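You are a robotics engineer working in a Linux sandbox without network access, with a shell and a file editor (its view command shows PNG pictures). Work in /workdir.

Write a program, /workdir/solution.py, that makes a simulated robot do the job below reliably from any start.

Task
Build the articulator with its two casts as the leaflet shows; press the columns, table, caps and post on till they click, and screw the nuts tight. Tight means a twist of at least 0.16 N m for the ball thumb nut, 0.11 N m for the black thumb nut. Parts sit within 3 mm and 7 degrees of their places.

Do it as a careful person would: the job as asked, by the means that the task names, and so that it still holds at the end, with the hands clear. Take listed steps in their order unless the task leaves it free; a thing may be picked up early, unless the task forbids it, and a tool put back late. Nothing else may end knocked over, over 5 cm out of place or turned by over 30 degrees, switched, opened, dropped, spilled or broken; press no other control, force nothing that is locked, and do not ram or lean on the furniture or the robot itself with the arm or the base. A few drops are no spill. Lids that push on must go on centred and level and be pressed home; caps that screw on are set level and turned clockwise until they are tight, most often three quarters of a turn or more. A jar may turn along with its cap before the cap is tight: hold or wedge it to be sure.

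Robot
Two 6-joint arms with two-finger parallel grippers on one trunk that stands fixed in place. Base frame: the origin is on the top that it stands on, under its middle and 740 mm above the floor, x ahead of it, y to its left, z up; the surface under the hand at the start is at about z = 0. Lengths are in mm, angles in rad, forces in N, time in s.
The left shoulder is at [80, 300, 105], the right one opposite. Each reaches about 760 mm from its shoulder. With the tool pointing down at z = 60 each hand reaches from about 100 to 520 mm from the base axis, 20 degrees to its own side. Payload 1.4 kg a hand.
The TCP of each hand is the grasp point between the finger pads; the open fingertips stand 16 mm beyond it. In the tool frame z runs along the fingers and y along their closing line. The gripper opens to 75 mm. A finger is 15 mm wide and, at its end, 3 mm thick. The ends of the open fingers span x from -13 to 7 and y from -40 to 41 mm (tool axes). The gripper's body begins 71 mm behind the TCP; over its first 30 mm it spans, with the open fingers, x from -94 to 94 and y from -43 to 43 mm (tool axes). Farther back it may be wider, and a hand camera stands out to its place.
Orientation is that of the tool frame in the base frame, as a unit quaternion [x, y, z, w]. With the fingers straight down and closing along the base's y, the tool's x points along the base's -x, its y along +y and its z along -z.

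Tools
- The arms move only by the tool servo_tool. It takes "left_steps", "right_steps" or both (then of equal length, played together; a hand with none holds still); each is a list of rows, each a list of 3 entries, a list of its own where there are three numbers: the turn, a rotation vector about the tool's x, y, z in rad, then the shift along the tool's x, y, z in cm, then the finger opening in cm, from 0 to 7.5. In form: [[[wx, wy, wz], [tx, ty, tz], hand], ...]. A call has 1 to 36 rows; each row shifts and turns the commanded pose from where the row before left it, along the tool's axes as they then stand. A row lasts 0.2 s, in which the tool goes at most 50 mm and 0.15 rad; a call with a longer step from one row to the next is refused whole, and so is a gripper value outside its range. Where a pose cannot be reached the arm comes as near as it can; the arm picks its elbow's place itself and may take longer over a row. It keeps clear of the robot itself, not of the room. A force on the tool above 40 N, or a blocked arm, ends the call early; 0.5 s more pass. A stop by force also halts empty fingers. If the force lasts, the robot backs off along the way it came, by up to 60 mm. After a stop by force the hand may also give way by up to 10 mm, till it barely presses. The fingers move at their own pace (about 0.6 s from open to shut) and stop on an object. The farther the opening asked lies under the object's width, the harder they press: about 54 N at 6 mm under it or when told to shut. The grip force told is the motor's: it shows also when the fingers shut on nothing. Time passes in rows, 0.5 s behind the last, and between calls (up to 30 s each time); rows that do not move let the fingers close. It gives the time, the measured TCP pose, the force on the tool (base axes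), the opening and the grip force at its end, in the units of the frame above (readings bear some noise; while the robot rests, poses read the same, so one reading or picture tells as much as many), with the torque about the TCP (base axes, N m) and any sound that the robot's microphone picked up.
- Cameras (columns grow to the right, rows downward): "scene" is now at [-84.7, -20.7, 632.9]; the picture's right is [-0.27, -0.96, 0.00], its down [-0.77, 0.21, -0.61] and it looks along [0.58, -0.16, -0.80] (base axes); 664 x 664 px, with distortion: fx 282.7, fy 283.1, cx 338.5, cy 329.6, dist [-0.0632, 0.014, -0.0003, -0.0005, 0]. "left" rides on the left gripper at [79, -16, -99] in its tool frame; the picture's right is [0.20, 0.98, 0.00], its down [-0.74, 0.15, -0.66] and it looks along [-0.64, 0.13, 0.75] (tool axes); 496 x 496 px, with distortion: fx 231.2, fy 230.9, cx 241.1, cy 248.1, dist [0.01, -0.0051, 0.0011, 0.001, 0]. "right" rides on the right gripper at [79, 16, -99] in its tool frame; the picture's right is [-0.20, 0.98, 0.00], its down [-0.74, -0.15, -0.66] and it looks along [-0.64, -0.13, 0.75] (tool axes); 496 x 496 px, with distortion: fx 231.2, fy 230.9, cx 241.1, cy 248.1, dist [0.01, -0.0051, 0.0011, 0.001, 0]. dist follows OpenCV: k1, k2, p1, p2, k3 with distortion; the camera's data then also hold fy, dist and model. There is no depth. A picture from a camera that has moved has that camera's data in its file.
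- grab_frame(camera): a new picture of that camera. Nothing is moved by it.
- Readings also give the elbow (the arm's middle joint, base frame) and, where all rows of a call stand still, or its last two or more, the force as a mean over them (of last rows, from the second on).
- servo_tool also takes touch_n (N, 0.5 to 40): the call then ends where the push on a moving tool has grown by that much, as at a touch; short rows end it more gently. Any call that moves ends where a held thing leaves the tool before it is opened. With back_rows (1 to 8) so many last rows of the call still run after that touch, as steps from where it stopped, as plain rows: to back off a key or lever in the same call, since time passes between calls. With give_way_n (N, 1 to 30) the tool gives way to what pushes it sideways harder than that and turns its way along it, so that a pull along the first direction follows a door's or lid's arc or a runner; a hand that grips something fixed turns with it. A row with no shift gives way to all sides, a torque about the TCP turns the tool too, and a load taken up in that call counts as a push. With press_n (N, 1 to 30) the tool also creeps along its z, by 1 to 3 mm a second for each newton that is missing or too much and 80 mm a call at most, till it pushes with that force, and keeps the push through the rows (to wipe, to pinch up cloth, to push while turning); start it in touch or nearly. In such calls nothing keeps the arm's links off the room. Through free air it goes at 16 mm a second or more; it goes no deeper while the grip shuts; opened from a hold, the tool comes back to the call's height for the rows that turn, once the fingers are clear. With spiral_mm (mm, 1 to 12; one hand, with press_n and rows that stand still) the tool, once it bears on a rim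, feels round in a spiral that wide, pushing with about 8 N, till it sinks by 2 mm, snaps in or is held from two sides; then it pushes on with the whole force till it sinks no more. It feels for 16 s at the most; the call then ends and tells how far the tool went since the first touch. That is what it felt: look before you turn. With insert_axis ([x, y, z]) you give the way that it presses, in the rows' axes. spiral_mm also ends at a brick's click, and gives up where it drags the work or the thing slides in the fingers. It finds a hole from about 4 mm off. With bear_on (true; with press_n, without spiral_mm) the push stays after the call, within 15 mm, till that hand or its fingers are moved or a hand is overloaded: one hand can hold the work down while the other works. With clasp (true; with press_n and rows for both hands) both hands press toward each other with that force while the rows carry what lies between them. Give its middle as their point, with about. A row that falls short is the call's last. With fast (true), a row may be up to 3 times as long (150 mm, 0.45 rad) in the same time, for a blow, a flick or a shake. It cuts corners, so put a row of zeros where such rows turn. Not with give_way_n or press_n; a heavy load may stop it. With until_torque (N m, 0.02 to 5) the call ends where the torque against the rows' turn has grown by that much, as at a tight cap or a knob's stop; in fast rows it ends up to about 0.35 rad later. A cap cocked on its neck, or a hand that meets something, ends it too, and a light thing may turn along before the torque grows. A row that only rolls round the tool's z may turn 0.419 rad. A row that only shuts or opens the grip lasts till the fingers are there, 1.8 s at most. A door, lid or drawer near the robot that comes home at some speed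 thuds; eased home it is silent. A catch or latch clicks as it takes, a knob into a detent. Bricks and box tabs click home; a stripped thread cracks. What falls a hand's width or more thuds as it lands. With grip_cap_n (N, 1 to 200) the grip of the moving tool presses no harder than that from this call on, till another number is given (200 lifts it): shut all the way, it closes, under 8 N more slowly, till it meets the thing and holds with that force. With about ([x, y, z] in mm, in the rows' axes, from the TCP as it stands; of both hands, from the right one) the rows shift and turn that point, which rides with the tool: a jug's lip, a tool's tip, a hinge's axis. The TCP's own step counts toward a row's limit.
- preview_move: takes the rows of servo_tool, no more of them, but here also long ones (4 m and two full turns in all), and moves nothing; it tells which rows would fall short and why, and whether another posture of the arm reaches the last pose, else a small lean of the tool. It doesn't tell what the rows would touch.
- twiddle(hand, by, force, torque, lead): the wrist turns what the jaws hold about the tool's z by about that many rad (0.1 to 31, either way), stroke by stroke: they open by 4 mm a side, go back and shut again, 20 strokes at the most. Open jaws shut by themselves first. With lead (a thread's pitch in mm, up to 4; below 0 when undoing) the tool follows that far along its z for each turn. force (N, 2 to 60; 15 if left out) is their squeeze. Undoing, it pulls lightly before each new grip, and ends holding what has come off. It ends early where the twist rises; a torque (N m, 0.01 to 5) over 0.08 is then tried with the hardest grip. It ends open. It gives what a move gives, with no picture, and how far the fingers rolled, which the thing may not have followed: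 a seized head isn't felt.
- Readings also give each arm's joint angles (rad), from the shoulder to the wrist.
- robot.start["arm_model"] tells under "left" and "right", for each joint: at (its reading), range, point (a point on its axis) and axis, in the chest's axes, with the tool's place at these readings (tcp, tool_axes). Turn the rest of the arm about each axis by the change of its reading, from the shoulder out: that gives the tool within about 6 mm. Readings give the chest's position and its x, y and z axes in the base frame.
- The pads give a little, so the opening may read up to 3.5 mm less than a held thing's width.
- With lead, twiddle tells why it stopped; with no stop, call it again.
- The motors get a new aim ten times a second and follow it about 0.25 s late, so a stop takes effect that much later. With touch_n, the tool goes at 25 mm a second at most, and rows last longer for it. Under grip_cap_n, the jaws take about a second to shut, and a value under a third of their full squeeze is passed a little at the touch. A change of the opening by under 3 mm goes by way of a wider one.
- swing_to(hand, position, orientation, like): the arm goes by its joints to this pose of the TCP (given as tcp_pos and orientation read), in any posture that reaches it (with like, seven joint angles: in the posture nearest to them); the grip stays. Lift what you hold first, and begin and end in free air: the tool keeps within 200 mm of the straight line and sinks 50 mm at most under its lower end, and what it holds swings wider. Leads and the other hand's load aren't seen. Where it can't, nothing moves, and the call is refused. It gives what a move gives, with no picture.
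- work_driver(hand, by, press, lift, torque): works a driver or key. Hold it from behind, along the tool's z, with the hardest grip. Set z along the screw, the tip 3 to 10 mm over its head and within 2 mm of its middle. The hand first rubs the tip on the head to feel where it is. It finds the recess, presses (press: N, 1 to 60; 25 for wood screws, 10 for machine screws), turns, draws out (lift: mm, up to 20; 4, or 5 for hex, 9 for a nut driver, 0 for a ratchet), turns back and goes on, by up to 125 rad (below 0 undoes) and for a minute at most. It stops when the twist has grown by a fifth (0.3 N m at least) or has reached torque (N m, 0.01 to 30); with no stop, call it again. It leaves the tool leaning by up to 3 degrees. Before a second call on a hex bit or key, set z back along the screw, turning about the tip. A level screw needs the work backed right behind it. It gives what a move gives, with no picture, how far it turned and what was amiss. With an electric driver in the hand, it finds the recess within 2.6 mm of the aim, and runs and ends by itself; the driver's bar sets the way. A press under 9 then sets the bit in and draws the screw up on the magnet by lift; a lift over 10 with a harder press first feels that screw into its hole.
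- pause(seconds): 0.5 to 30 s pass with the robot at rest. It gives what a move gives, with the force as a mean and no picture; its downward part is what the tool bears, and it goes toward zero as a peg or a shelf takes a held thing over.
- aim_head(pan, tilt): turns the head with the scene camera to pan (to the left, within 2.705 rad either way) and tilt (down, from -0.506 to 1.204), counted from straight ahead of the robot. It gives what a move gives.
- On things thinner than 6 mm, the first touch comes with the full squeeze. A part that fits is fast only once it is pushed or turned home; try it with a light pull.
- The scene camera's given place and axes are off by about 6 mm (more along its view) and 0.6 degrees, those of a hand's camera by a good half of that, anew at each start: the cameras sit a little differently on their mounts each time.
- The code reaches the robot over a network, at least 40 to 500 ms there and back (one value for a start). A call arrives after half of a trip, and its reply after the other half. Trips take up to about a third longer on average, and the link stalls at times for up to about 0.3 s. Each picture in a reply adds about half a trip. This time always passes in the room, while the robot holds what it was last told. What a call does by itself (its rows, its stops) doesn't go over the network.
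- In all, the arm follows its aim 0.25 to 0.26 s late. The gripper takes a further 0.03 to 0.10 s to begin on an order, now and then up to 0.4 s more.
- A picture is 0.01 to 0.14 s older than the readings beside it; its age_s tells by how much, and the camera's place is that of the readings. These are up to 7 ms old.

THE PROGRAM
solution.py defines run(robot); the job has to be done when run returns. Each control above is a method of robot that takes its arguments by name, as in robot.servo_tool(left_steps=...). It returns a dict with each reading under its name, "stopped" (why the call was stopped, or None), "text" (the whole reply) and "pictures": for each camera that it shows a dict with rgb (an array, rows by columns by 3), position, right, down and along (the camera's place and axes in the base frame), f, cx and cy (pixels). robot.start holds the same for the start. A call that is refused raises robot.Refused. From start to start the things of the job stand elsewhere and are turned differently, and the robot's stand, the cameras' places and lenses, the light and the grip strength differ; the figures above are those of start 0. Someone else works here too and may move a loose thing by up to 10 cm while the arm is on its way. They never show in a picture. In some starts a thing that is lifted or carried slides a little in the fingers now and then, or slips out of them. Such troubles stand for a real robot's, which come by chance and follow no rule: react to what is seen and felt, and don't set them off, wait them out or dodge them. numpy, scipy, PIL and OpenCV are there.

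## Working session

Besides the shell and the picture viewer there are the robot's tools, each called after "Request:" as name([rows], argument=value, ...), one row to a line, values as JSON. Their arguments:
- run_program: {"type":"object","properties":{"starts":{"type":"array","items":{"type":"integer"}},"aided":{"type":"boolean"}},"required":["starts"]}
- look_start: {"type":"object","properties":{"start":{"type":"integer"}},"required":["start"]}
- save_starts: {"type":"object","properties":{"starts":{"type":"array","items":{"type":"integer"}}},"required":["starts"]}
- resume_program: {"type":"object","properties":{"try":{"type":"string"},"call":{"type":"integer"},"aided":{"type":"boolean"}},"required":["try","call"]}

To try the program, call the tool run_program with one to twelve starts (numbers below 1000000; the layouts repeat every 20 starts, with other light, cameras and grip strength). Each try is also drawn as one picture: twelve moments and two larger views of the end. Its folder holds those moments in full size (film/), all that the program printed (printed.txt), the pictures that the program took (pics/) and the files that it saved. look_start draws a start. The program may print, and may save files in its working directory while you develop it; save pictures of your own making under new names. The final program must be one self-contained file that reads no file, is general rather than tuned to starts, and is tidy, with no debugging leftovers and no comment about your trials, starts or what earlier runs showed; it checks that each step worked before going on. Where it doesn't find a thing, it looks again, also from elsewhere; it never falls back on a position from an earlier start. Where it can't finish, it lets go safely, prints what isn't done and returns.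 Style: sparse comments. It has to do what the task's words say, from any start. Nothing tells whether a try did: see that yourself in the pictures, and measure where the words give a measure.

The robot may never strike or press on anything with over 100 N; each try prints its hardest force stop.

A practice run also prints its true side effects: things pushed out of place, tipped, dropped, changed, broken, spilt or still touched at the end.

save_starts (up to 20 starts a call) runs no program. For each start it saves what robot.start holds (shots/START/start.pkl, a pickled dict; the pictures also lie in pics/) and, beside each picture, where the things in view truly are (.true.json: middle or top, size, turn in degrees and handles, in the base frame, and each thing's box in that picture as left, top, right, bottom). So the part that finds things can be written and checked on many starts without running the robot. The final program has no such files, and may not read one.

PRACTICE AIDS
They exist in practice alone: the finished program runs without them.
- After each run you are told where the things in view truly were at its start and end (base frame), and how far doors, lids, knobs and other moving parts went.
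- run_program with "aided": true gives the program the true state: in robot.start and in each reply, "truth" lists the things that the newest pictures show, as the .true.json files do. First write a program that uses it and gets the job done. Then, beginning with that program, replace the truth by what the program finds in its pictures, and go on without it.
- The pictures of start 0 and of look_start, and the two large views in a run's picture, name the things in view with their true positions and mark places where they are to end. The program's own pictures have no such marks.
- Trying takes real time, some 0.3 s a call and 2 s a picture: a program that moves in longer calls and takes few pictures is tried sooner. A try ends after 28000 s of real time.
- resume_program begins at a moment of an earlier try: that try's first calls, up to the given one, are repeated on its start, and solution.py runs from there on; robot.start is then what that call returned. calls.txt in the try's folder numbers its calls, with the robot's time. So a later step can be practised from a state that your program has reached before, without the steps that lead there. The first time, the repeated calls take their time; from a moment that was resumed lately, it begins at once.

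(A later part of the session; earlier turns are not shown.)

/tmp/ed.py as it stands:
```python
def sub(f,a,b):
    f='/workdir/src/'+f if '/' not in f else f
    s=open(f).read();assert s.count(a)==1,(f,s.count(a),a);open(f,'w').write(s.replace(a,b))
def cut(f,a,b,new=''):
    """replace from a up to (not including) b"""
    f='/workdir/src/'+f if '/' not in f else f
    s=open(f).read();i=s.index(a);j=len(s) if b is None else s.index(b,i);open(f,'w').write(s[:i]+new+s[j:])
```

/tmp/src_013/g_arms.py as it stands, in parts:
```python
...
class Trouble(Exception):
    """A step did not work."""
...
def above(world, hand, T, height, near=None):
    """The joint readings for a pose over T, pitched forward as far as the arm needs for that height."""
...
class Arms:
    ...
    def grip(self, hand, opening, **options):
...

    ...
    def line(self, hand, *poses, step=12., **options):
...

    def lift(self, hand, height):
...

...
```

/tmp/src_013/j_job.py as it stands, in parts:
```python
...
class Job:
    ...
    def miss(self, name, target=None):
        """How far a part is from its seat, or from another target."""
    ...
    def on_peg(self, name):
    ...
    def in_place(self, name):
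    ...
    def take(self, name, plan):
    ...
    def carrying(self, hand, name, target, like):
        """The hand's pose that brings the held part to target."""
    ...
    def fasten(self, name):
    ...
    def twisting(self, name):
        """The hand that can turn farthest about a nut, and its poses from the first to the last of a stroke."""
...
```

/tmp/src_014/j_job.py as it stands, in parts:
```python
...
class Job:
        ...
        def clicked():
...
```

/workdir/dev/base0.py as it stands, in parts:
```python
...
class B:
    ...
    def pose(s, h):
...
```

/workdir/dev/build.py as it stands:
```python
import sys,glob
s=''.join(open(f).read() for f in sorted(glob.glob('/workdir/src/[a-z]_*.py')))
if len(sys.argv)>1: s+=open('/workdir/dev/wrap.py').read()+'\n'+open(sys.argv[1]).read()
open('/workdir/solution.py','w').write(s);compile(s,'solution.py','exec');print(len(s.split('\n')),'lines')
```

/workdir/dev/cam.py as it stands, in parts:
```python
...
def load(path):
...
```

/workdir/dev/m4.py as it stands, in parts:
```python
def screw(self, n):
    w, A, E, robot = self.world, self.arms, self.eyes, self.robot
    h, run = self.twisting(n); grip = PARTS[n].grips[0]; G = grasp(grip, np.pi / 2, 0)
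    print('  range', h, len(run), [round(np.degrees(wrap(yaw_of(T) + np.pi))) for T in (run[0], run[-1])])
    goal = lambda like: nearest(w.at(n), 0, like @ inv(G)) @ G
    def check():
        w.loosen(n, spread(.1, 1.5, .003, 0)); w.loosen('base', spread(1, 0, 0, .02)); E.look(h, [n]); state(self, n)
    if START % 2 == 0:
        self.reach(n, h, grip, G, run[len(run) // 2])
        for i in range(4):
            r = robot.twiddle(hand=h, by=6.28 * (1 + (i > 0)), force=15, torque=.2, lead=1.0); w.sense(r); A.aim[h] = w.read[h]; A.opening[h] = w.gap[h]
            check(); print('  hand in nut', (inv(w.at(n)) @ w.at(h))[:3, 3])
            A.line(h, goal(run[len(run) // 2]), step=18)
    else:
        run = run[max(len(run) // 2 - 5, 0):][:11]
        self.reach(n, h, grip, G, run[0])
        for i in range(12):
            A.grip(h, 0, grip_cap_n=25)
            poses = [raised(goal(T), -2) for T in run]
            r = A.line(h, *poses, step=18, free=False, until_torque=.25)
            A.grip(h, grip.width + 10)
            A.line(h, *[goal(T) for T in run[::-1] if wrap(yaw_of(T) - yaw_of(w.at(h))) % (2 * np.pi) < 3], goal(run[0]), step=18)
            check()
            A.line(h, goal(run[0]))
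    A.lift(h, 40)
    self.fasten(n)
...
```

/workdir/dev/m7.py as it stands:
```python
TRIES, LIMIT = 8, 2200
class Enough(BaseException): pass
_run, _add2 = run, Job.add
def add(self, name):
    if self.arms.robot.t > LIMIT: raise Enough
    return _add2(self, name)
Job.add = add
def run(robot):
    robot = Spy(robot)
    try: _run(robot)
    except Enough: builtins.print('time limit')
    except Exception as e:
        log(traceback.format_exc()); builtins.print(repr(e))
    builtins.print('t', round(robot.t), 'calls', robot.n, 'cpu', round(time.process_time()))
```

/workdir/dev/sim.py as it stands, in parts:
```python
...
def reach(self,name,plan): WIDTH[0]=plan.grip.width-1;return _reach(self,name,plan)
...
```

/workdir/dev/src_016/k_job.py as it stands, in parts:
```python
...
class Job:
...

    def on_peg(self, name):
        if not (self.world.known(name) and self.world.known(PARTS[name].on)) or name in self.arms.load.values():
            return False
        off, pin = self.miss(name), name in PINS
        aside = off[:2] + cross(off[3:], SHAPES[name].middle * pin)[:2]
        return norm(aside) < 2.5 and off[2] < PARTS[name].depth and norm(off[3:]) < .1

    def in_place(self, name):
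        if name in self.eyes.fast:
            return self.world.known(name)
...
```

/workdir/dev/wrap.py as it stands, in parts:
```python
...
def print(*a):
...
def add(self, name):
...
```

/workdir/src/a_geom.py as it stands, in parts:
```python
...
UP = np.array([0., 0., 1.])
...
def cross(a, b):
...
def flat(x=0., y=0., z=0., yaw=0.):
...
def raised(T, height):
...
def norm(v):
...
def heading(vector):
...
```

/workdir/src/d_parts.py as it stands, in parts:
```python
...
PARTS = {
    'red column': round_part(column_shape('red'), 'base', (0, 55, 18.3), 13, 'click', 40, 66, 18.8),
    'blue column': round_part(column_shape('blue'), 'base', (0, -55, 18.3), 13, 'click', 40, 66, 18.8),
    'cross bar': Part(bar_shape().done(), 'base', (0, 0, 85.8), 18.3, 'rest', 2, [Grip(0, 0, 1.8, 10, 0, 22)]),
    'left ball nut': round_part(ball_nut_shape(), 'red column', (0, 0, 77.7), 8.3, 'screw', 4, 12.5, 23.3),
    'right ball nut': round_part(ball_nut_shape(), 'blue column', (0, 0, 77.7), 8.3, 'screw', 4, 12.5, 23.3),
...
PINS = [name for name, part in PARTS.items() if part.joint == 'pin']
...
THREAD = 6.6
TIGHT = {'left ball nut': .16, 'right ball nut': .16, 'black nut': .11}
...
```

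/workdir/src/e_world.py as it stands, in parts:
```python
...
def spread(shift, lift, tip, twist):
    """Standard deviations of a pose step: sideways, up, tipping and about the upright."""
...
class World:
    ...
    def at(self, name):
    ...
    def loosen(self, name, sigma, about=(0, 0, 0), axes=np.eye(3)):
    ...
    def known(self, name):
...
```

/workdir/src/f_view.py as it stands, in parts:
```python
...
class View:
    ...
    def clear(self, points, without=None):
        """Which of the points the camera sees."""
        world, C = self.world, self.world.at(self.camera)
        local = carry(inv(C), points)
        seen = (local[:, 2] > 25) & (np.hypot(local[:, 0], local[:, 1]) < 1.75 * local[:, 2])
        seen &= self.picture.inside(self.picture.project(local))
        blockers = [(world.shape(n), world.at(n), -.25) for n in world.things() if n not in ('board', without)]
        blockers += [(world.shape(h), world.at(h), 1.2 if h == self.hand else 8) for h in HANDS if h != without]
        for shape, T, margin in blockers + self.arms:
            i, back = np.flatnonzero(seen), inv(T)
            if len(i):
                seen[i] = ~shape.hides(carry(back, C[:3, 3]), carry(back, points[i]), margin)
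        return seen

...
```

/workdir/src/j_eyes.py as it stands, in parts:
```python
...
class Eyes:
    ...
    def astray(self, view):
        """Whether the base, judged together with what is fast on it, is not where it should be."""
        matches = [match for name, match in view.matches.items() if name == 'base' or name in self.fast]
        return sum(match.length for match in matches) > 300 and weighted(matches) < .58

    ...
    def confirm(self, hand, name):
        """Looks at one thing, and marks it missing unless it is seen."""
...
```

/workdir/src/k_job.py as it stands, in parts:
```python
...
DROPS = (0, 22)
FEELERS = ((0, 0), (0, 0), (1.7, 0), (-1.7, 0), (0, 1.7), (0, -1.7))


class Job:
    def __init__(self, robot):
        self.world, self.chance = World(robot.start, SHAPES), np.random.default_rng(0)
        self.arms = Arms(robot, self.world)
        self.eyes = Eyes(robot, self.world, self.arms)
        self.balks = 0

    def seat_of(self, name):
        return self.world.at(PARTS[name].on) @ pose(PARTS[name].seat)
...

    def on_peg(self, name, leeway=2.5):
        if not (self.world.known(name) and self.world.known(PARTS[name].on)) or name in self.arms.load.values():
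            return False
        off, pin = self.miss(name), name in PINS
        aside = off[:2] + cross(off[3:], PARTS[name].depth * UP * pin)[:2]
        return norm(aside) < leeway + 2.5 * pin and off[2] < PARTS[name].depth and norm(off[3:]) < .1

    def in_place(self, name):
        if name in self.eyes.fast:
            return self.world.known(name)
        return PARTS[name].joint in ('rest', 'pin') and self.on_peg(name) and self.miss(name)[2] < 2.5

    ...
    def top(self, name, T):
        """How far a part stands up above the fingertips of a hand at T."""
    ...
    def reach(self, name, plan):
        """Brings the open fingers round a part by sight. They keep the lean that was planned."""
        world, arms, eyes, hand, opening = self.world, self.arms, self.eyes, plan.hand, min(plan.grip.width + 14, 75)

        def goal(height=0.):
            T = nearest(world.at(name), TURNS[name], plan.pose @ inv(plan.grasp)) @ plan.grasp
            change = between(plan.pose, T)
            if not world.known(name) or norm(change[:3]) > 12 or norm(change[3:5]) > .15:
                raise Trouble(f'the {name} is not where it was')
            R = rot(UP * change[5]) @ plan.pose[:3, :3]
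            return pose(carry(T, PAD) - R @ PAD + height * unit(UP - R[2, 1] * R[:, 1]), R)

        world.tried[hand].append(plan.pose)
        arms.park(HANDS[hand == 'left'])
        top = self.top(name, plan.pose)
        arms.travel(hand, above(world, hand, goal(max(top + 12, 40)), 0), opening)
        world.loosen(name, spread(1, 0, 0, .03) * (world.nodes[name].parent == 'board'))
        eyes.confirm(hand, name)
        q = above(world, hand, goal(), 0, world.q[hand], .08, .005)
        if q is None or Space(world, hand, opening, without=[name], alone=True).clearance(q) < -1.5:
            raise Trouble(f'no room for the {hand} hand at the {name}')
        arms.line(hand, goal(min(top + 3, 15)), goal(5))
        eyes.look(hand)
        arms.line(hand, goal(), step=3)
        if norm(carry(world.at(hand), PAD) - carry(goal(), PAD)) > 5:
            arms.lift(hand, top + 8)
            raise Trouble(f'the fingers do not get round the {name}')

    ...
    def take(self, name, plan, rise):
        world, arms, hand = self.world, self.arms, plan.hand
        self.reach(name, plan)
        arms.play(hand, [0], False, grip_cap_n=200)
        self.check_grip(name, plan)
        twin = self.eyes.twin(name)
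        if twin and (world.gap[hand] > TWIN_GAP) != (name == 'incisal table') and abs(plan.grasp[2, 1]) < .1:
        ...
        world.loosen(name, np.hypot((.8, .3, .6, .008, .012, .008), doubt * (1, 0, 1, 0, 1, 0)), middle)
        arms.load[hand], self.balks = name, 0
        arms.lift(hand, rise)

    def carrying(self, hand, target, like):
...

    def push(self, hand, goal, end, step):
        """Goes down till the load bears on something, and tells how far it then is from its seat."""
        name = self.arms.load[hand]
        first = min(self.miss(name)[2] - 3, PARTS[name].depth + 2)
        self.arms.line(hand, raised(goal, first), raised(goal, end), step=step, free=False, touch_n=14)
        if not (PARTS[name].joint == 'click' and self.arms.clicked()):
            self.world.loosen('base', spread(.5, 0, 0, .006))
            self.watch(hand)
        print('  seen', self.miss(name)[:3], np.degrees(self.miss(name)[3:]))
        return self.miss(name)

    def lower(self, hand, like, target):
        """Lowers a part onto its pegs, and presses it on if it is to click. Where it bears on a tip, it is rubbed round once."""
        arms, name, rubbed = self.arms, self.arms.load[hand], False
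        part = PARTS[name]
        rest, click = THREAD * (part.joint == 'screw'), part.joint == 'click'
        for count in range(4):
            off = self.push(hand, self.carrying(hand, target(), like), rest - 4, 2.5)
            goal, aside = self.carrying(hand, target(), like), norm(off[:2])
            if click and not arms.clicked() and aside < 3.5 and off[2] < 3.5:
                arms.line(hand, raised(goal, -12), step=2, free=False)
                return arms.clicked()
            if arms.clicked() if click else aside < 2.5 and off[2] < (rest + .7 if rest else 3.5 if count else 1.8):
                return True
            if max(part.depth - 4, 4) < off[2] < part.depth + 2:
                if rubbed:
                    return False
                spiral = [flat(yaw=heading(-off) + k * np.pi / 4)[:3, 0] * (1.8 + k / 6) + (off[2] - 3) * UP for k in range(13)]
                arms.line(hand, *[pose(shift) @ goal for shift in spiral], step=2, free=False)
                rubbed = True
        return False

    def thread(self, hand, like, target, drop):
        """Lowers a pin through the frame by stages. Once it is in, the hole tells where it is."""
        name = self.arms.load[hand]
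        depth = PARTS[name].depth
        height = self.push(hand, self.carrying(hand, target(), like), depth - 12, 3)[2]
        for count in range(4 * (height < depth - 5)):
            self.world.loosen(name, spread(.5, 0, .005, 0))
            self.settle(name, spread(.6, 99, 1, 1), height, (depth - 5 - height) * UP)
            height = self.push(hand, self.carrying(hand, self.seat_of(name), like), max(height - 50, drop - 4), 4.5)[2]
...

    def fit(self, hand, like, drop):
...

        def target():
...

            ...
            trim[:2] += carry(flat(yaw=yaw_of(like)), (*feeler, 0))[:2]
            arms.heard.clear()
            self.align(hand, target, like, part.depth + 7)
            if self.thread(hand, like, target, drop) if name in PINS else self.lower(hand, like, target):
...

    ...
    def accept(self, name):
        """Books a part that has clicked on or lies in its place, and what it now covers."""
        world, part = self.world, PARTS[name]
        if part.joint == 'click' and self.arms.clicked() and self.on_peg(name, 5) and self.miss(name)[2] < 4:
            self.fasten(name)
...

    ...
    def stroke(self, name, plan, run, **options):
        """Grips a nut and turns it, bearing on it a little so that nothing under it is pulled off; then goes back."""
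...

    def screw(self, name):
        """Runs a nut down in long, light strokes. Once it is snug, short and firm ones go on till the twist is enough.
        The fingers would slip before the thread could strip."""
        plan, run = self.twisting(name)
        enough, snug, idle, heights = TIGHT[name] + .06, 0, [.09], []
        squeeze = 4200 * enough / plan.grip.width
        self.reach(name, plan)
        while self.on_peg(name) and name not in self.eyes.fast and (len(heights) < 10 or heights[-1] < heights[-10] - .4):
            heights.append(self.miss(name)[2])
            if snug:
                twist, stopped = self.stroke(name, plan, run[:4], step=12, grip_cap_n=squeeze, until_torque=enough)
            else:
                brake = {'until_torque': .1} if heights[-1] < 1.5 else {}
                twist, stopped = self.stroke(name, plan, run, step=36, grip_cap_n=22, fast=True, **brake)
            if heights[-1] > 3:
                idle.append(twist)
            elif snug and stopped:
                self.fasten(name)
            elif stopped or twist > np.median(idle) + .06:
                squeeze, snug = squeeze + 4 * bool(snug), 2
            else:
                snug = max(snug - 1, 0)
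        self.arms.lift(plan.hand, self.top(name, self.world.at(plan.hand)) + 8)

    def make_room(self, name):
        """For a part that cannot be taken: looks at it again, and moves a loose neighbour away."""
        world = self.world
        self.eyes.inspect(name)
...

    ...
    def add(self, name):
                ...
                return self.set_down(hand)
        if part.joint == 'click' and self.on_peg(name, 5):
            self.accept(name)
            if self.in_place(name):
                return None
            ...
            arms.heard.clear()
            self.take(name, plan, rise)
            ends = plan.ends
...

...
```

```bash
cd /workdir; cat > /tmp/e9.py <<'E'
exec(open('/workdir/dev/ed.py').read())
sub('k_job', """(0, 1.7), (0, -1.7))
""", """(0, 1.7), (0, -1.7))
# How far aside and how tilted a part may look, by its kind of joint, and still be on its pegs.
LEEWAY = {'rest': (2.5, .1), 'pin': (5, .1), 'click': (6, .2), 'screw': (6, .2)}
""")
sub('k_job', "        self.balks = 0\n\n    def seat_of", "        self.balks, self.pressed = 0, set()\n\n    def seat_of")
cut('k_job', "    def on_peg(", "    def in_place(", '''    def on_peg(self, name):
        part = PARTS[name]
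        if not (self.world.known(name) and self.world.known(part.on)) or name in self.arms.load.values():
            return False
        off, (shift, tilt) = self.miss(name), LEEWAY[part.joint]
        aside = off[:2] + cross(off[3:], part.depth * UP * (name in PINS))[:2]
        return norm(aside) < shift and off[2] < part.depth and norm(off[3:]) < tilt

''')
sub('k_job', """        eyes.confirm(hand, name)
        q = above(""", """        eyes.confirm(hand, name)
        if self.in_place(name):
            raise Trouble(f'the {name} is in its place after all')
        q = above(""")
sub('k_job', """        arms.load[hand], self.balks = name, 0
""", """        arms.load[hand], self.balks = name, 0
        self.pressed.discard(name)
""")
cut('k_job', "    def push(", "    def thread(", '''    def push(self, hand, goal, end, step):
        """Goes down till the load bears on something, and tells how far it then is from its seat.
        What may have caught on its peg is not given up, for lifting it would tear off what is under it."""
        name = self.arms.load[hand]
        part = PARTS[name]
        first = min(self.miss(name)[2] - 3, part.depth + 2)
        self.arms.line(hand, raised(goal, first), raised(goal, end), step=step, free=False, touch_n=14)
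        if not (part.joint == 'click' and self.arms.clicked()):
            self.world.loosen('base', spread(.5, 0, 0, .006))
            (self.eyes.look if part.joint in ('click', 'screw') else self.watch)(hand)
        print('  seen', self.miss(name)[:3], np.degrees(self.miss(name)[3:]))
        return self.miss(name)

    def press(self, hand, goal):
        """Presses the load home. A click between two calls goes unheard, so the last push is well over what a catch needs."""
        for depth in (12, 18):
            if not self.arms.clicked():
                self.arms.line(hand, raised(goal, -depth), step=2, free=False)
        self.pressed.add(self.arms.load[hand])
        return True

    def lower(self, hand, like, target):
        """Lowers a part onto its pegs, and presses it on if it is to click. Where it bears on a tip, it is rubbed round once."""
        arms, name, rubbed = self.arms, self.arms.load[hand], False
        part = PARTS[name]
        rest, click = THREAD * (part.joint == 'screw'), part.joint == 'click'
        for count in range(4):
            off = self.push(hand, self.carrying(hand, target(), like), rest - 4, 2.5)
            goal = self.carrying(hand, target(), like)
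            seated = norm(off[:2]) < LEEWAY[part.joint][0] and off[2] < (rest + .7 if rest else 3.5 if count or click else 1.8)
            if click and (seated or arms.clicked()):
                return self.press(hand, goal)
            if seated:
                return True
            if max(part.depth - 4, 4) < off[2] < part.depth + 2:
                if rubbed:
                    return False
                spiral = [flat(yaw=heading(-off) + k * np.pi / 4)[:3, 0] * (1.8 + k / 6) + (off[2] - 3) * UP for k in range(13)]
                arms.line(hand, *[pose(shift) @ goal for shift in spiral], step=2, free=False)
                rubbed = True
        return False

''')
sub('k_job', "        if part.joint == 'click' and self.arms.clicked() and self.on_peg(name, 5) and self.miss(name)[2] < 4:", "        if name in self.pressed and self.on_peg(name) and self.miss(name)[2] < 4:")
sub('k_job', """        if part.joint == 'click' and self.on_peg(name, 5):
            self.accept(name)
""", """        if name in self.pressed:
            self.accept(name)
""")
sub('k_job', """            arms.heard.clear()
            self.take(name, plan, rise)""", """            self.take(name, plan, rise)""")
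cut('k_job', "    def screw(", "    def make_room(", '''    def screw(self, name):
        """Runs a nut down in long, light strokes. Once it is snug, short and firm ones go on till two have met enough twist.
        The fingers would slip before the thread could strip."""
        plan, run = self.twisting(name)
        enough, snug, proofs, idle, heights = TIGHT[name] + .06, 0, 0, [.09], []
        squeeze, extra = 4200 * enough / plan.grip.width, 0
        self.reach(name, plan)
        while proofs < 2 and self.on_peg(name) and (len(heights) < 12 or heights[-1] < heights[-12] - .4):
            heights.append(self.miss(name)[2])
            if snug:
                twist, stopped = self.stroke(name, plan, run[:4], step=12, grip_cap_n=squeeze + extra, until_torque=enough)
            else:
                brake = {'until_torque': .1} if heights[-1] < 1.5 else {}
                twist, stopped = self.stroke(name, plan, run, step=36, grip_cap_n=22, fast=True, **brake)
            if heights[-1] > 3:
                idle.append(twist)
            elif snug and (stopped or twist > np.median(idle) + enough - .03):
                snug, proofs = 2, proofs + 1
            elif stopped or twist > np.median(idle) + .06:
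                snug, extra = 2, min(extra + 4 * bool(snug), 12)
            else:
                snug, proofs = max(snug - 1, 0), 0
        if proofs == 2:
            self.fasten(name)
        self.arms.lift(plan.hand, self.top(name, self.world.at(plan.hand)) + 8)

''')
sub('j_eyes', "for name, match in view.matches.items() if name == 'base' or name in self.fast]", "for name, match in view.matches.items() if (name == 'base' or name in self.fast) and match.share > .15]")
sub('f_view', "(local[:, 2] > 25)", "(local[:, 2] > 50)")
E
python3 /tmp/e9.py; cat dev/ed.py; grep -n "on_peg\|heard" src/*.py | cut -c1-170
```

```text
def sub(f,a,b):
    f='/workdir/src/'+f+'.py'*(not f.endswith('.py')) if '/' not in f else f
    s=open(f).read();assert s.count(a)==1,(f,s.count(a),a);open(f,'w').write(s.replace(a,b))
def cut(f,a,b,new=''):
    """replace from a up to (not including) b"""
    f='/workdir/src/'+f+'.py'*(not f.endswith('.py')) if '/' not in f else f
    s=open(f).read();i=s.index(a);j=len(s) if b is None else s.index(b,i);open(f,'w').write(s[:i]+new+s[j:])
src/h_arms.py:111:    """Moves the hands to true poses, and keeps track of the commanded ones, of their loads and of what is heard."""
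src/h_arms.py:114:        self.robot, self.world, self.aim, self.heard = robot, world, dict(world.read), []
src/h_arms.py:118:        self.heard += re.findall('snap|click|pop|crack', str(reply.get('heard', '')))
src/h_arms.py:122:        return self.heard[-1:] in (['snap'], ['click'])
src/k_job.py:27:    def on_peg(self, name):
src/k_job.py:38:        return PARTS[name].joint in ('rest', 'pin') and self.on_peg(name) and self.miss(name)[2] < 2.5
src/k_job.py:197:        """Presses the load home. A click between two calls goes unheard, so the last push is well over what a catch needs."""
src/k_job.py:249:            arms.heard.clear()
src/k_job.py:273:        if not self.on_peg(name):
src/k_job.py:279:        if name in self.pressed and self.on_peg(name) and self.miss(name)[2] < 4:
src/k_job.py:287:        if name in COVERS and self.on_peg(name):
src/k_job.py:329:        while proofs < 2 and self.on_peg(name) and (len(heights) < 12 or heights[-1] < heights[-12] - .4):
src/k_job.py:395:        if part.joint == 'screw' and self.on_peg(name):
```

```bash
cd /workdir; cat > /tmp/e10.py <<'E'
exec(open('/workdir/dev/ed.py').read())
sub('k_job', """        if name in self.pressed:
            self.accept(name)
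            if self.in_place(name):
                return None
""", """        self.accept(name)
        if self.in_place(name):
            return None
""")
E
python3 /tmp/e10.py; python3 dev/build.py dev/m7.py; nproc; free -g | head -2; cat dev/sim.py; cat dev/rc2.py; time python3 dev/sim.py 0 2>&1 | tail -8
```

```text
2312 lines
2
               total        used        free      shared  buff/cache   available
Mem:               3           0           3           0           0           3
"""Offline smoke test: a kinematic robot without pictures (looks are skipped)."""
import sys,os;os.environ['OMP_NUM_THREADS']='1'
os.makedirs('/tmp/sim_start'+sys.argv[1],exist_ok=True);os.chdir('/tmp/sim_start'+sys.argv[1])
exec(compile(open('/workdir/solution.py').read(),'solution.py','exec'))
class Fake:
    class Refused(Exception): pass
    def __init__(s,st):
        s.start=st;s.r={k:v for k,v in st.items() if k!='pictures'};s.T={h:pose(st[h+'_tcp_pos'],Rotation.from_quat(st[h+'_orientation']).as_matrix()) for h in HANDS};s.t=0
        s.ch={h:Chain(st['arm_model'][h],np.array(st['chest position'])) for h in HANDS};s.q={h:np.array(st[h+'_joint angles'])[Chain.JOINTS] for h in HANDS}
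    def servo_tool(s,**k):
        for h in HANDS:
            rows=k.get(h+'_steps',[]);assert len(rows)<=36
            for w,t,g in rows:
                assert norm(w)<=.15*(3 if k.get('fast') else 1);assert norm(t)<=5*(3 if k.get('fast') else 1)
                s.T[h]=s.T[h]@pose(np.array(t)*10,rot(w));s.q[h]=s.ch[h].solve(s.T[h],s.q[h]);s.t+=.2
                assert s.ch[h].room(s.q[h])>-.02,s.q[h]
                s.r[h+'_finger_gap']=g*10 if g else WIDTH[0]
            q=np.insert(s.q[h],2,0);s.r.update({h+'_tcp_pos':s.T[h][:3,3].round(1).tolist(),h+'_orientation':Rotation.from_matrix(s.T[h][:3,:3]).as_quat().tolist(),h+'_joint angles':q.tolist()})
        s.t+=.7;j=JOB[0];n=(j.due()+['post'])[0]
        for h in HANDS: s.r[h+'_moment']=[0,0,.4 if n in TIGHT and j.world.known(n) and j.miss(n)[2]<.7 else .09]
        return dict(s.r,time=s.t,stopped='torque grew' if 'until_torque' in k and j.miss(n)[2]<.7 else None,text='',heard='snap' if 'touch_n' in k else '')
    def twiddle(s,**k): return dict(s.r,time=s.t,stopped=None,text='')
WIDTH=[0]
_reach=Job.reach
def reach(self,name,plan): WIDTH[0]=plan.grip.width-1;return _reach(self,name,plan)
Job.reach=reach
class V: pass
def nolook(self,camera,unsure=()):
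    w=self.world;n=self.arms.load.get(camera)
    if n and norm(JOB[0].miss(n)[:2])<3 and JOB[0].miss(n)[2]<THREAD*(PARTS[n].joint=='screw'):
        h=JOB[0].miss(n)[2]-THREAD*(PARTS[n].joint=='screw');self.arms.line(camera,raised(w.at(camera),-h))
    v=V();v.matches={n:Match(1,100,1,1) for n in SHAPES};return v
JOB=[];_i=Job.__init__
def init(s,r): _i(s,r);JOB.append(s)
Job.__init__=init
Eyes.look=nolook
Eyes.find=lambda *a:None
Eyes.discover=lambda self:prior(self.world)
t0=time.time();F=Fake(pickle.load(open(f'/workdir/shots/{sys.argv[1]}/start.pkl','rb')));run(F);builtins.print('cpu',round(time.time()-t0),'sim',round(F.t))
exec(open('/workdir/dev/rc.py').read().split("if __name__")[0])
def trial(name,rest,seed):
    rng=np.random.default_rng(seed);J=staged(seed%20,name);w=J.world;sh=SHAPES[name];part=PARTS[name];J.chance=rng
    a,b=np.array(TRUE[name]),J.seat_of(name)[:2,3]
    for _ in range(200):
        p=a+(b-a)*rng.random()+rng.normal(0,50,2);T=flat(*p,8,rng.uniform(0,6.28))@rest
        P=carry(T,sh.cloud)
        if (abs(p-(305,-85))<(145,345)).all() and min(w.shape(n).distance(carry(inv(w.at(n)),P)) for n in w.things() if n not in('board',name))>3: break
    def lay(n,T): w.put(n,None,T,np.zeros(6));w.attach(n,'board')
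    lay(name,T);out=[f'{name} {np.degrees(tilt_of(T)):.0f}@{p.round()}'];t=time.process_time()
    for k in range(7):
        plan=J.choose(name,15);n=name
        if not plan:
            cloud=carry(w.at(name),sh.cloud)
            gaps={o:SHAPES[o].distance(carry(inv(w.at(o)),cloud),60) for o in J.due() if o!=name and w.nodes[o].parent=='board'}
            for n in sorted(gaps,key=gaps.get)[:3]:
                spots=J.spots(n);plan=gaps[n]<45 and plan_move(w,n,15,lambda G:restings(w,n,G,spots),15)
                if plan: break
            if not plan: out.append('NOPLAN');break
        space=Space(w,plan.hand,min(plan.grip.width+8,75),without=[n],alone=True);s=f'{plan.hand[0]}{np.degrees(slant(plan.pose)):.0f}/p{np.degrees(slant(plan.grasp)):.0f}'
        if n==name and stance(space,J.seatings(name,plan.grasp,2.5),part.depth+3): out.append(s+' SEAT');break
        e=stance(space,plan.ends(plan.grasp),15);T=e.pose@inv(plan.grasp);up=SHAPES[n].settle(T[2,:3])
        R=toward(T[:3,:3]@up,UP)@T[:3,:3];c=carry(T,SHAPES[n].middle);lay(n,flat(c[0],c[1],8)@SHAPES[n].lying(R))
        out.append(('' if n==name else n+':')+s+f'>{np.degrees(tilt_of(T)):.0f}>{np.degrees(tilt_of(w.at(n))):.0f}@{c[:2].round()}')
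    else: out.append('LOOP')
    print(' | '.join(out),f'{time.process_time()-t:.0f}s',flush=True)
if __name__=='__main__':
    k=int(sys.argv[1])
    for name in sys.argv[3].split(','):
        R=rests(name)
        for i in range(int(sys.argv[2])): trial(name,R[-1-(i*5)%len(R)] if name not in PINS else R[0],k+i)
The articulator is built.
t 788 calls 306 cpu 18
cpu 18 sim 788
real	0m18.353s
user	0m18.026s
sys	0m0.137s
```

```bash
cd /workdir; cp -r src dev/src_019; cat dev/rc.py | head -30; cp solution.py /tmp/sol019.py
```

```text
"""offline tests of recovery planning"""
exec(open('/workdir/dev/lib.py').read())
def staged(start,name):
    st=loadstart(start);w=trueworld(st)
    for n,p in PARTS.items():
        if n==name: break
        w.put(n,p.on,pose(p.seat),np.zeros(6))
    for n in PINS:
        if w.nodes[n].parent=='board': w.attach(n,'rack')
    for h in HANDS:
        q=np.array([-.35,-.15,1.6,1.3,np.pi/2,0]);w.follow(h,w.chains[h].forward(q)[0],q)
    J=make(Job,dict(world=w,chance=np.random.default_rng(0),balks=0));J.arms=Arms(None,w);J.eyes=Eyes(None,w,J.arms)
    return J
if __name__=='__main__':
    for name in PARTS:
        J=staged(0,name);w=J.world;part=PARTS[name];t=time.process_time();out=[]
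        print(name,'rests',[(round(np.degrees(tilt_of(T))),round(np.degrees(heading(T[2,:3])))) for T in rests(name)])
        for gi,grip in enumerate(part.grips):
            for way in [np.pi/2] if grip.way is None else [grip.way,grip.way+np.pi]:
                for hand in HANDS:
                    sp=Space(w,hand,min(grip.width+8,75),without=[name],alone=True)
                    ok=[p for p in range(-64,65,8) if stance(sp,priced([T@grasp(grip,way,np.radians(p)) for T in alike(J.seat_of(name),part.turns)]),part.depth+8)]
                    if ok: print('   ',gi,round(np.degrees(way)),hand,ok)
```

```bash
cd /workdir; head -12 dev/lib.py; nohup nice -n 19 python3 dev/rc2.py 100 8 "red column,blue column,cross bar,left ball nut,right ball nut,green plate,incisal table,lower cast,wax bite,upper cast,orange plate,upper frame,black nut,post,left teal cap,right teal cap,incisal pin,left lock pin,right lock pin,red cap" > /tmp/rc2_100.txt 2>&1 &
sleep 20; cat /tmp/rc2_100.txt
```

```text
import os;os.environ['OMP_NUM_THREADS']=os.environ['OPENBLAS_NUM_THREADS']='1'
import sys,glob,pickle,time,os,json
from PIL import Image,ImageDraw
for _f in sorted(glob.glob('/workdir/src/[a-z]_*.py')): exec(compile(open(_f).read(),_f,'exec'))
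np.set_printoptions(precision=2,suppress=True,linewidth=170)
def tile(ims,cols,out='/workdir/pics/a.png'):
    w=max(i.width for i in ims);h=max(i.height for i in ims)
    W=Image.new('RGB',(w*cols,h*((len(ims)+cols-1)//cols)))
    for k,i in enumerate(ims): W.paste(i,(k%cols*w,k//cols*h))
    W.save(out)
def overlay(view,S=2,names=None,gamma=.75,text=''):
    w=view.world;im=cv2.resize((255*(view.picture.rgb/255.)**gamma).astype(np.uint8),None,fx=S,fy=S,interpolation=cv2.INTER_CUBIC)
red column 90@[400. 140.] | r42/p48 SEAT 0s
red column 0@[406. 186.] | l8/p8 SEAT 0s
red column 90@[388.  26.] | r14/p104>90>90@[280.  15.] | l34/p56 SEAT 3s
red column 0@[322. 130.] | l8/p8 SEAT 0s
red column 90@[394. 135.] | r30/p120>90>90@[205. -35.] | r34/p56 SEAT 3s
red column 0@[412. 136.] | l8/p8 SEAT 0s
red column 90@[413.  66.] | r34/p56 SEAT 0s
red column 0@[254.  33.] | r0/p0 SEAT 0s
blue column 90@[400.  84.] | r34/p56 SEAT 0s
blue column 0@[406. 200.] | l24/p24 SEAT 1s
blue column 90@[ 337. -180.] | r34/p56 SEAT 0s
blue column 0@[409.  21.] | r16/p16 SEAT 1s
blue column 90@[381. -14.] | l15/p88>90>90@[405. 140.] | r42/p48 SEAT 3s
blue column 0@[412.  90.] | l24/p24 SEAT 1s
blue column 90@[402. 156.] | l22/p112>90>90@[205. -10.] | l34/p56 SEAT 3s
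blue column 0@[254. -16.] | r0/p0 SEAT 0s
```

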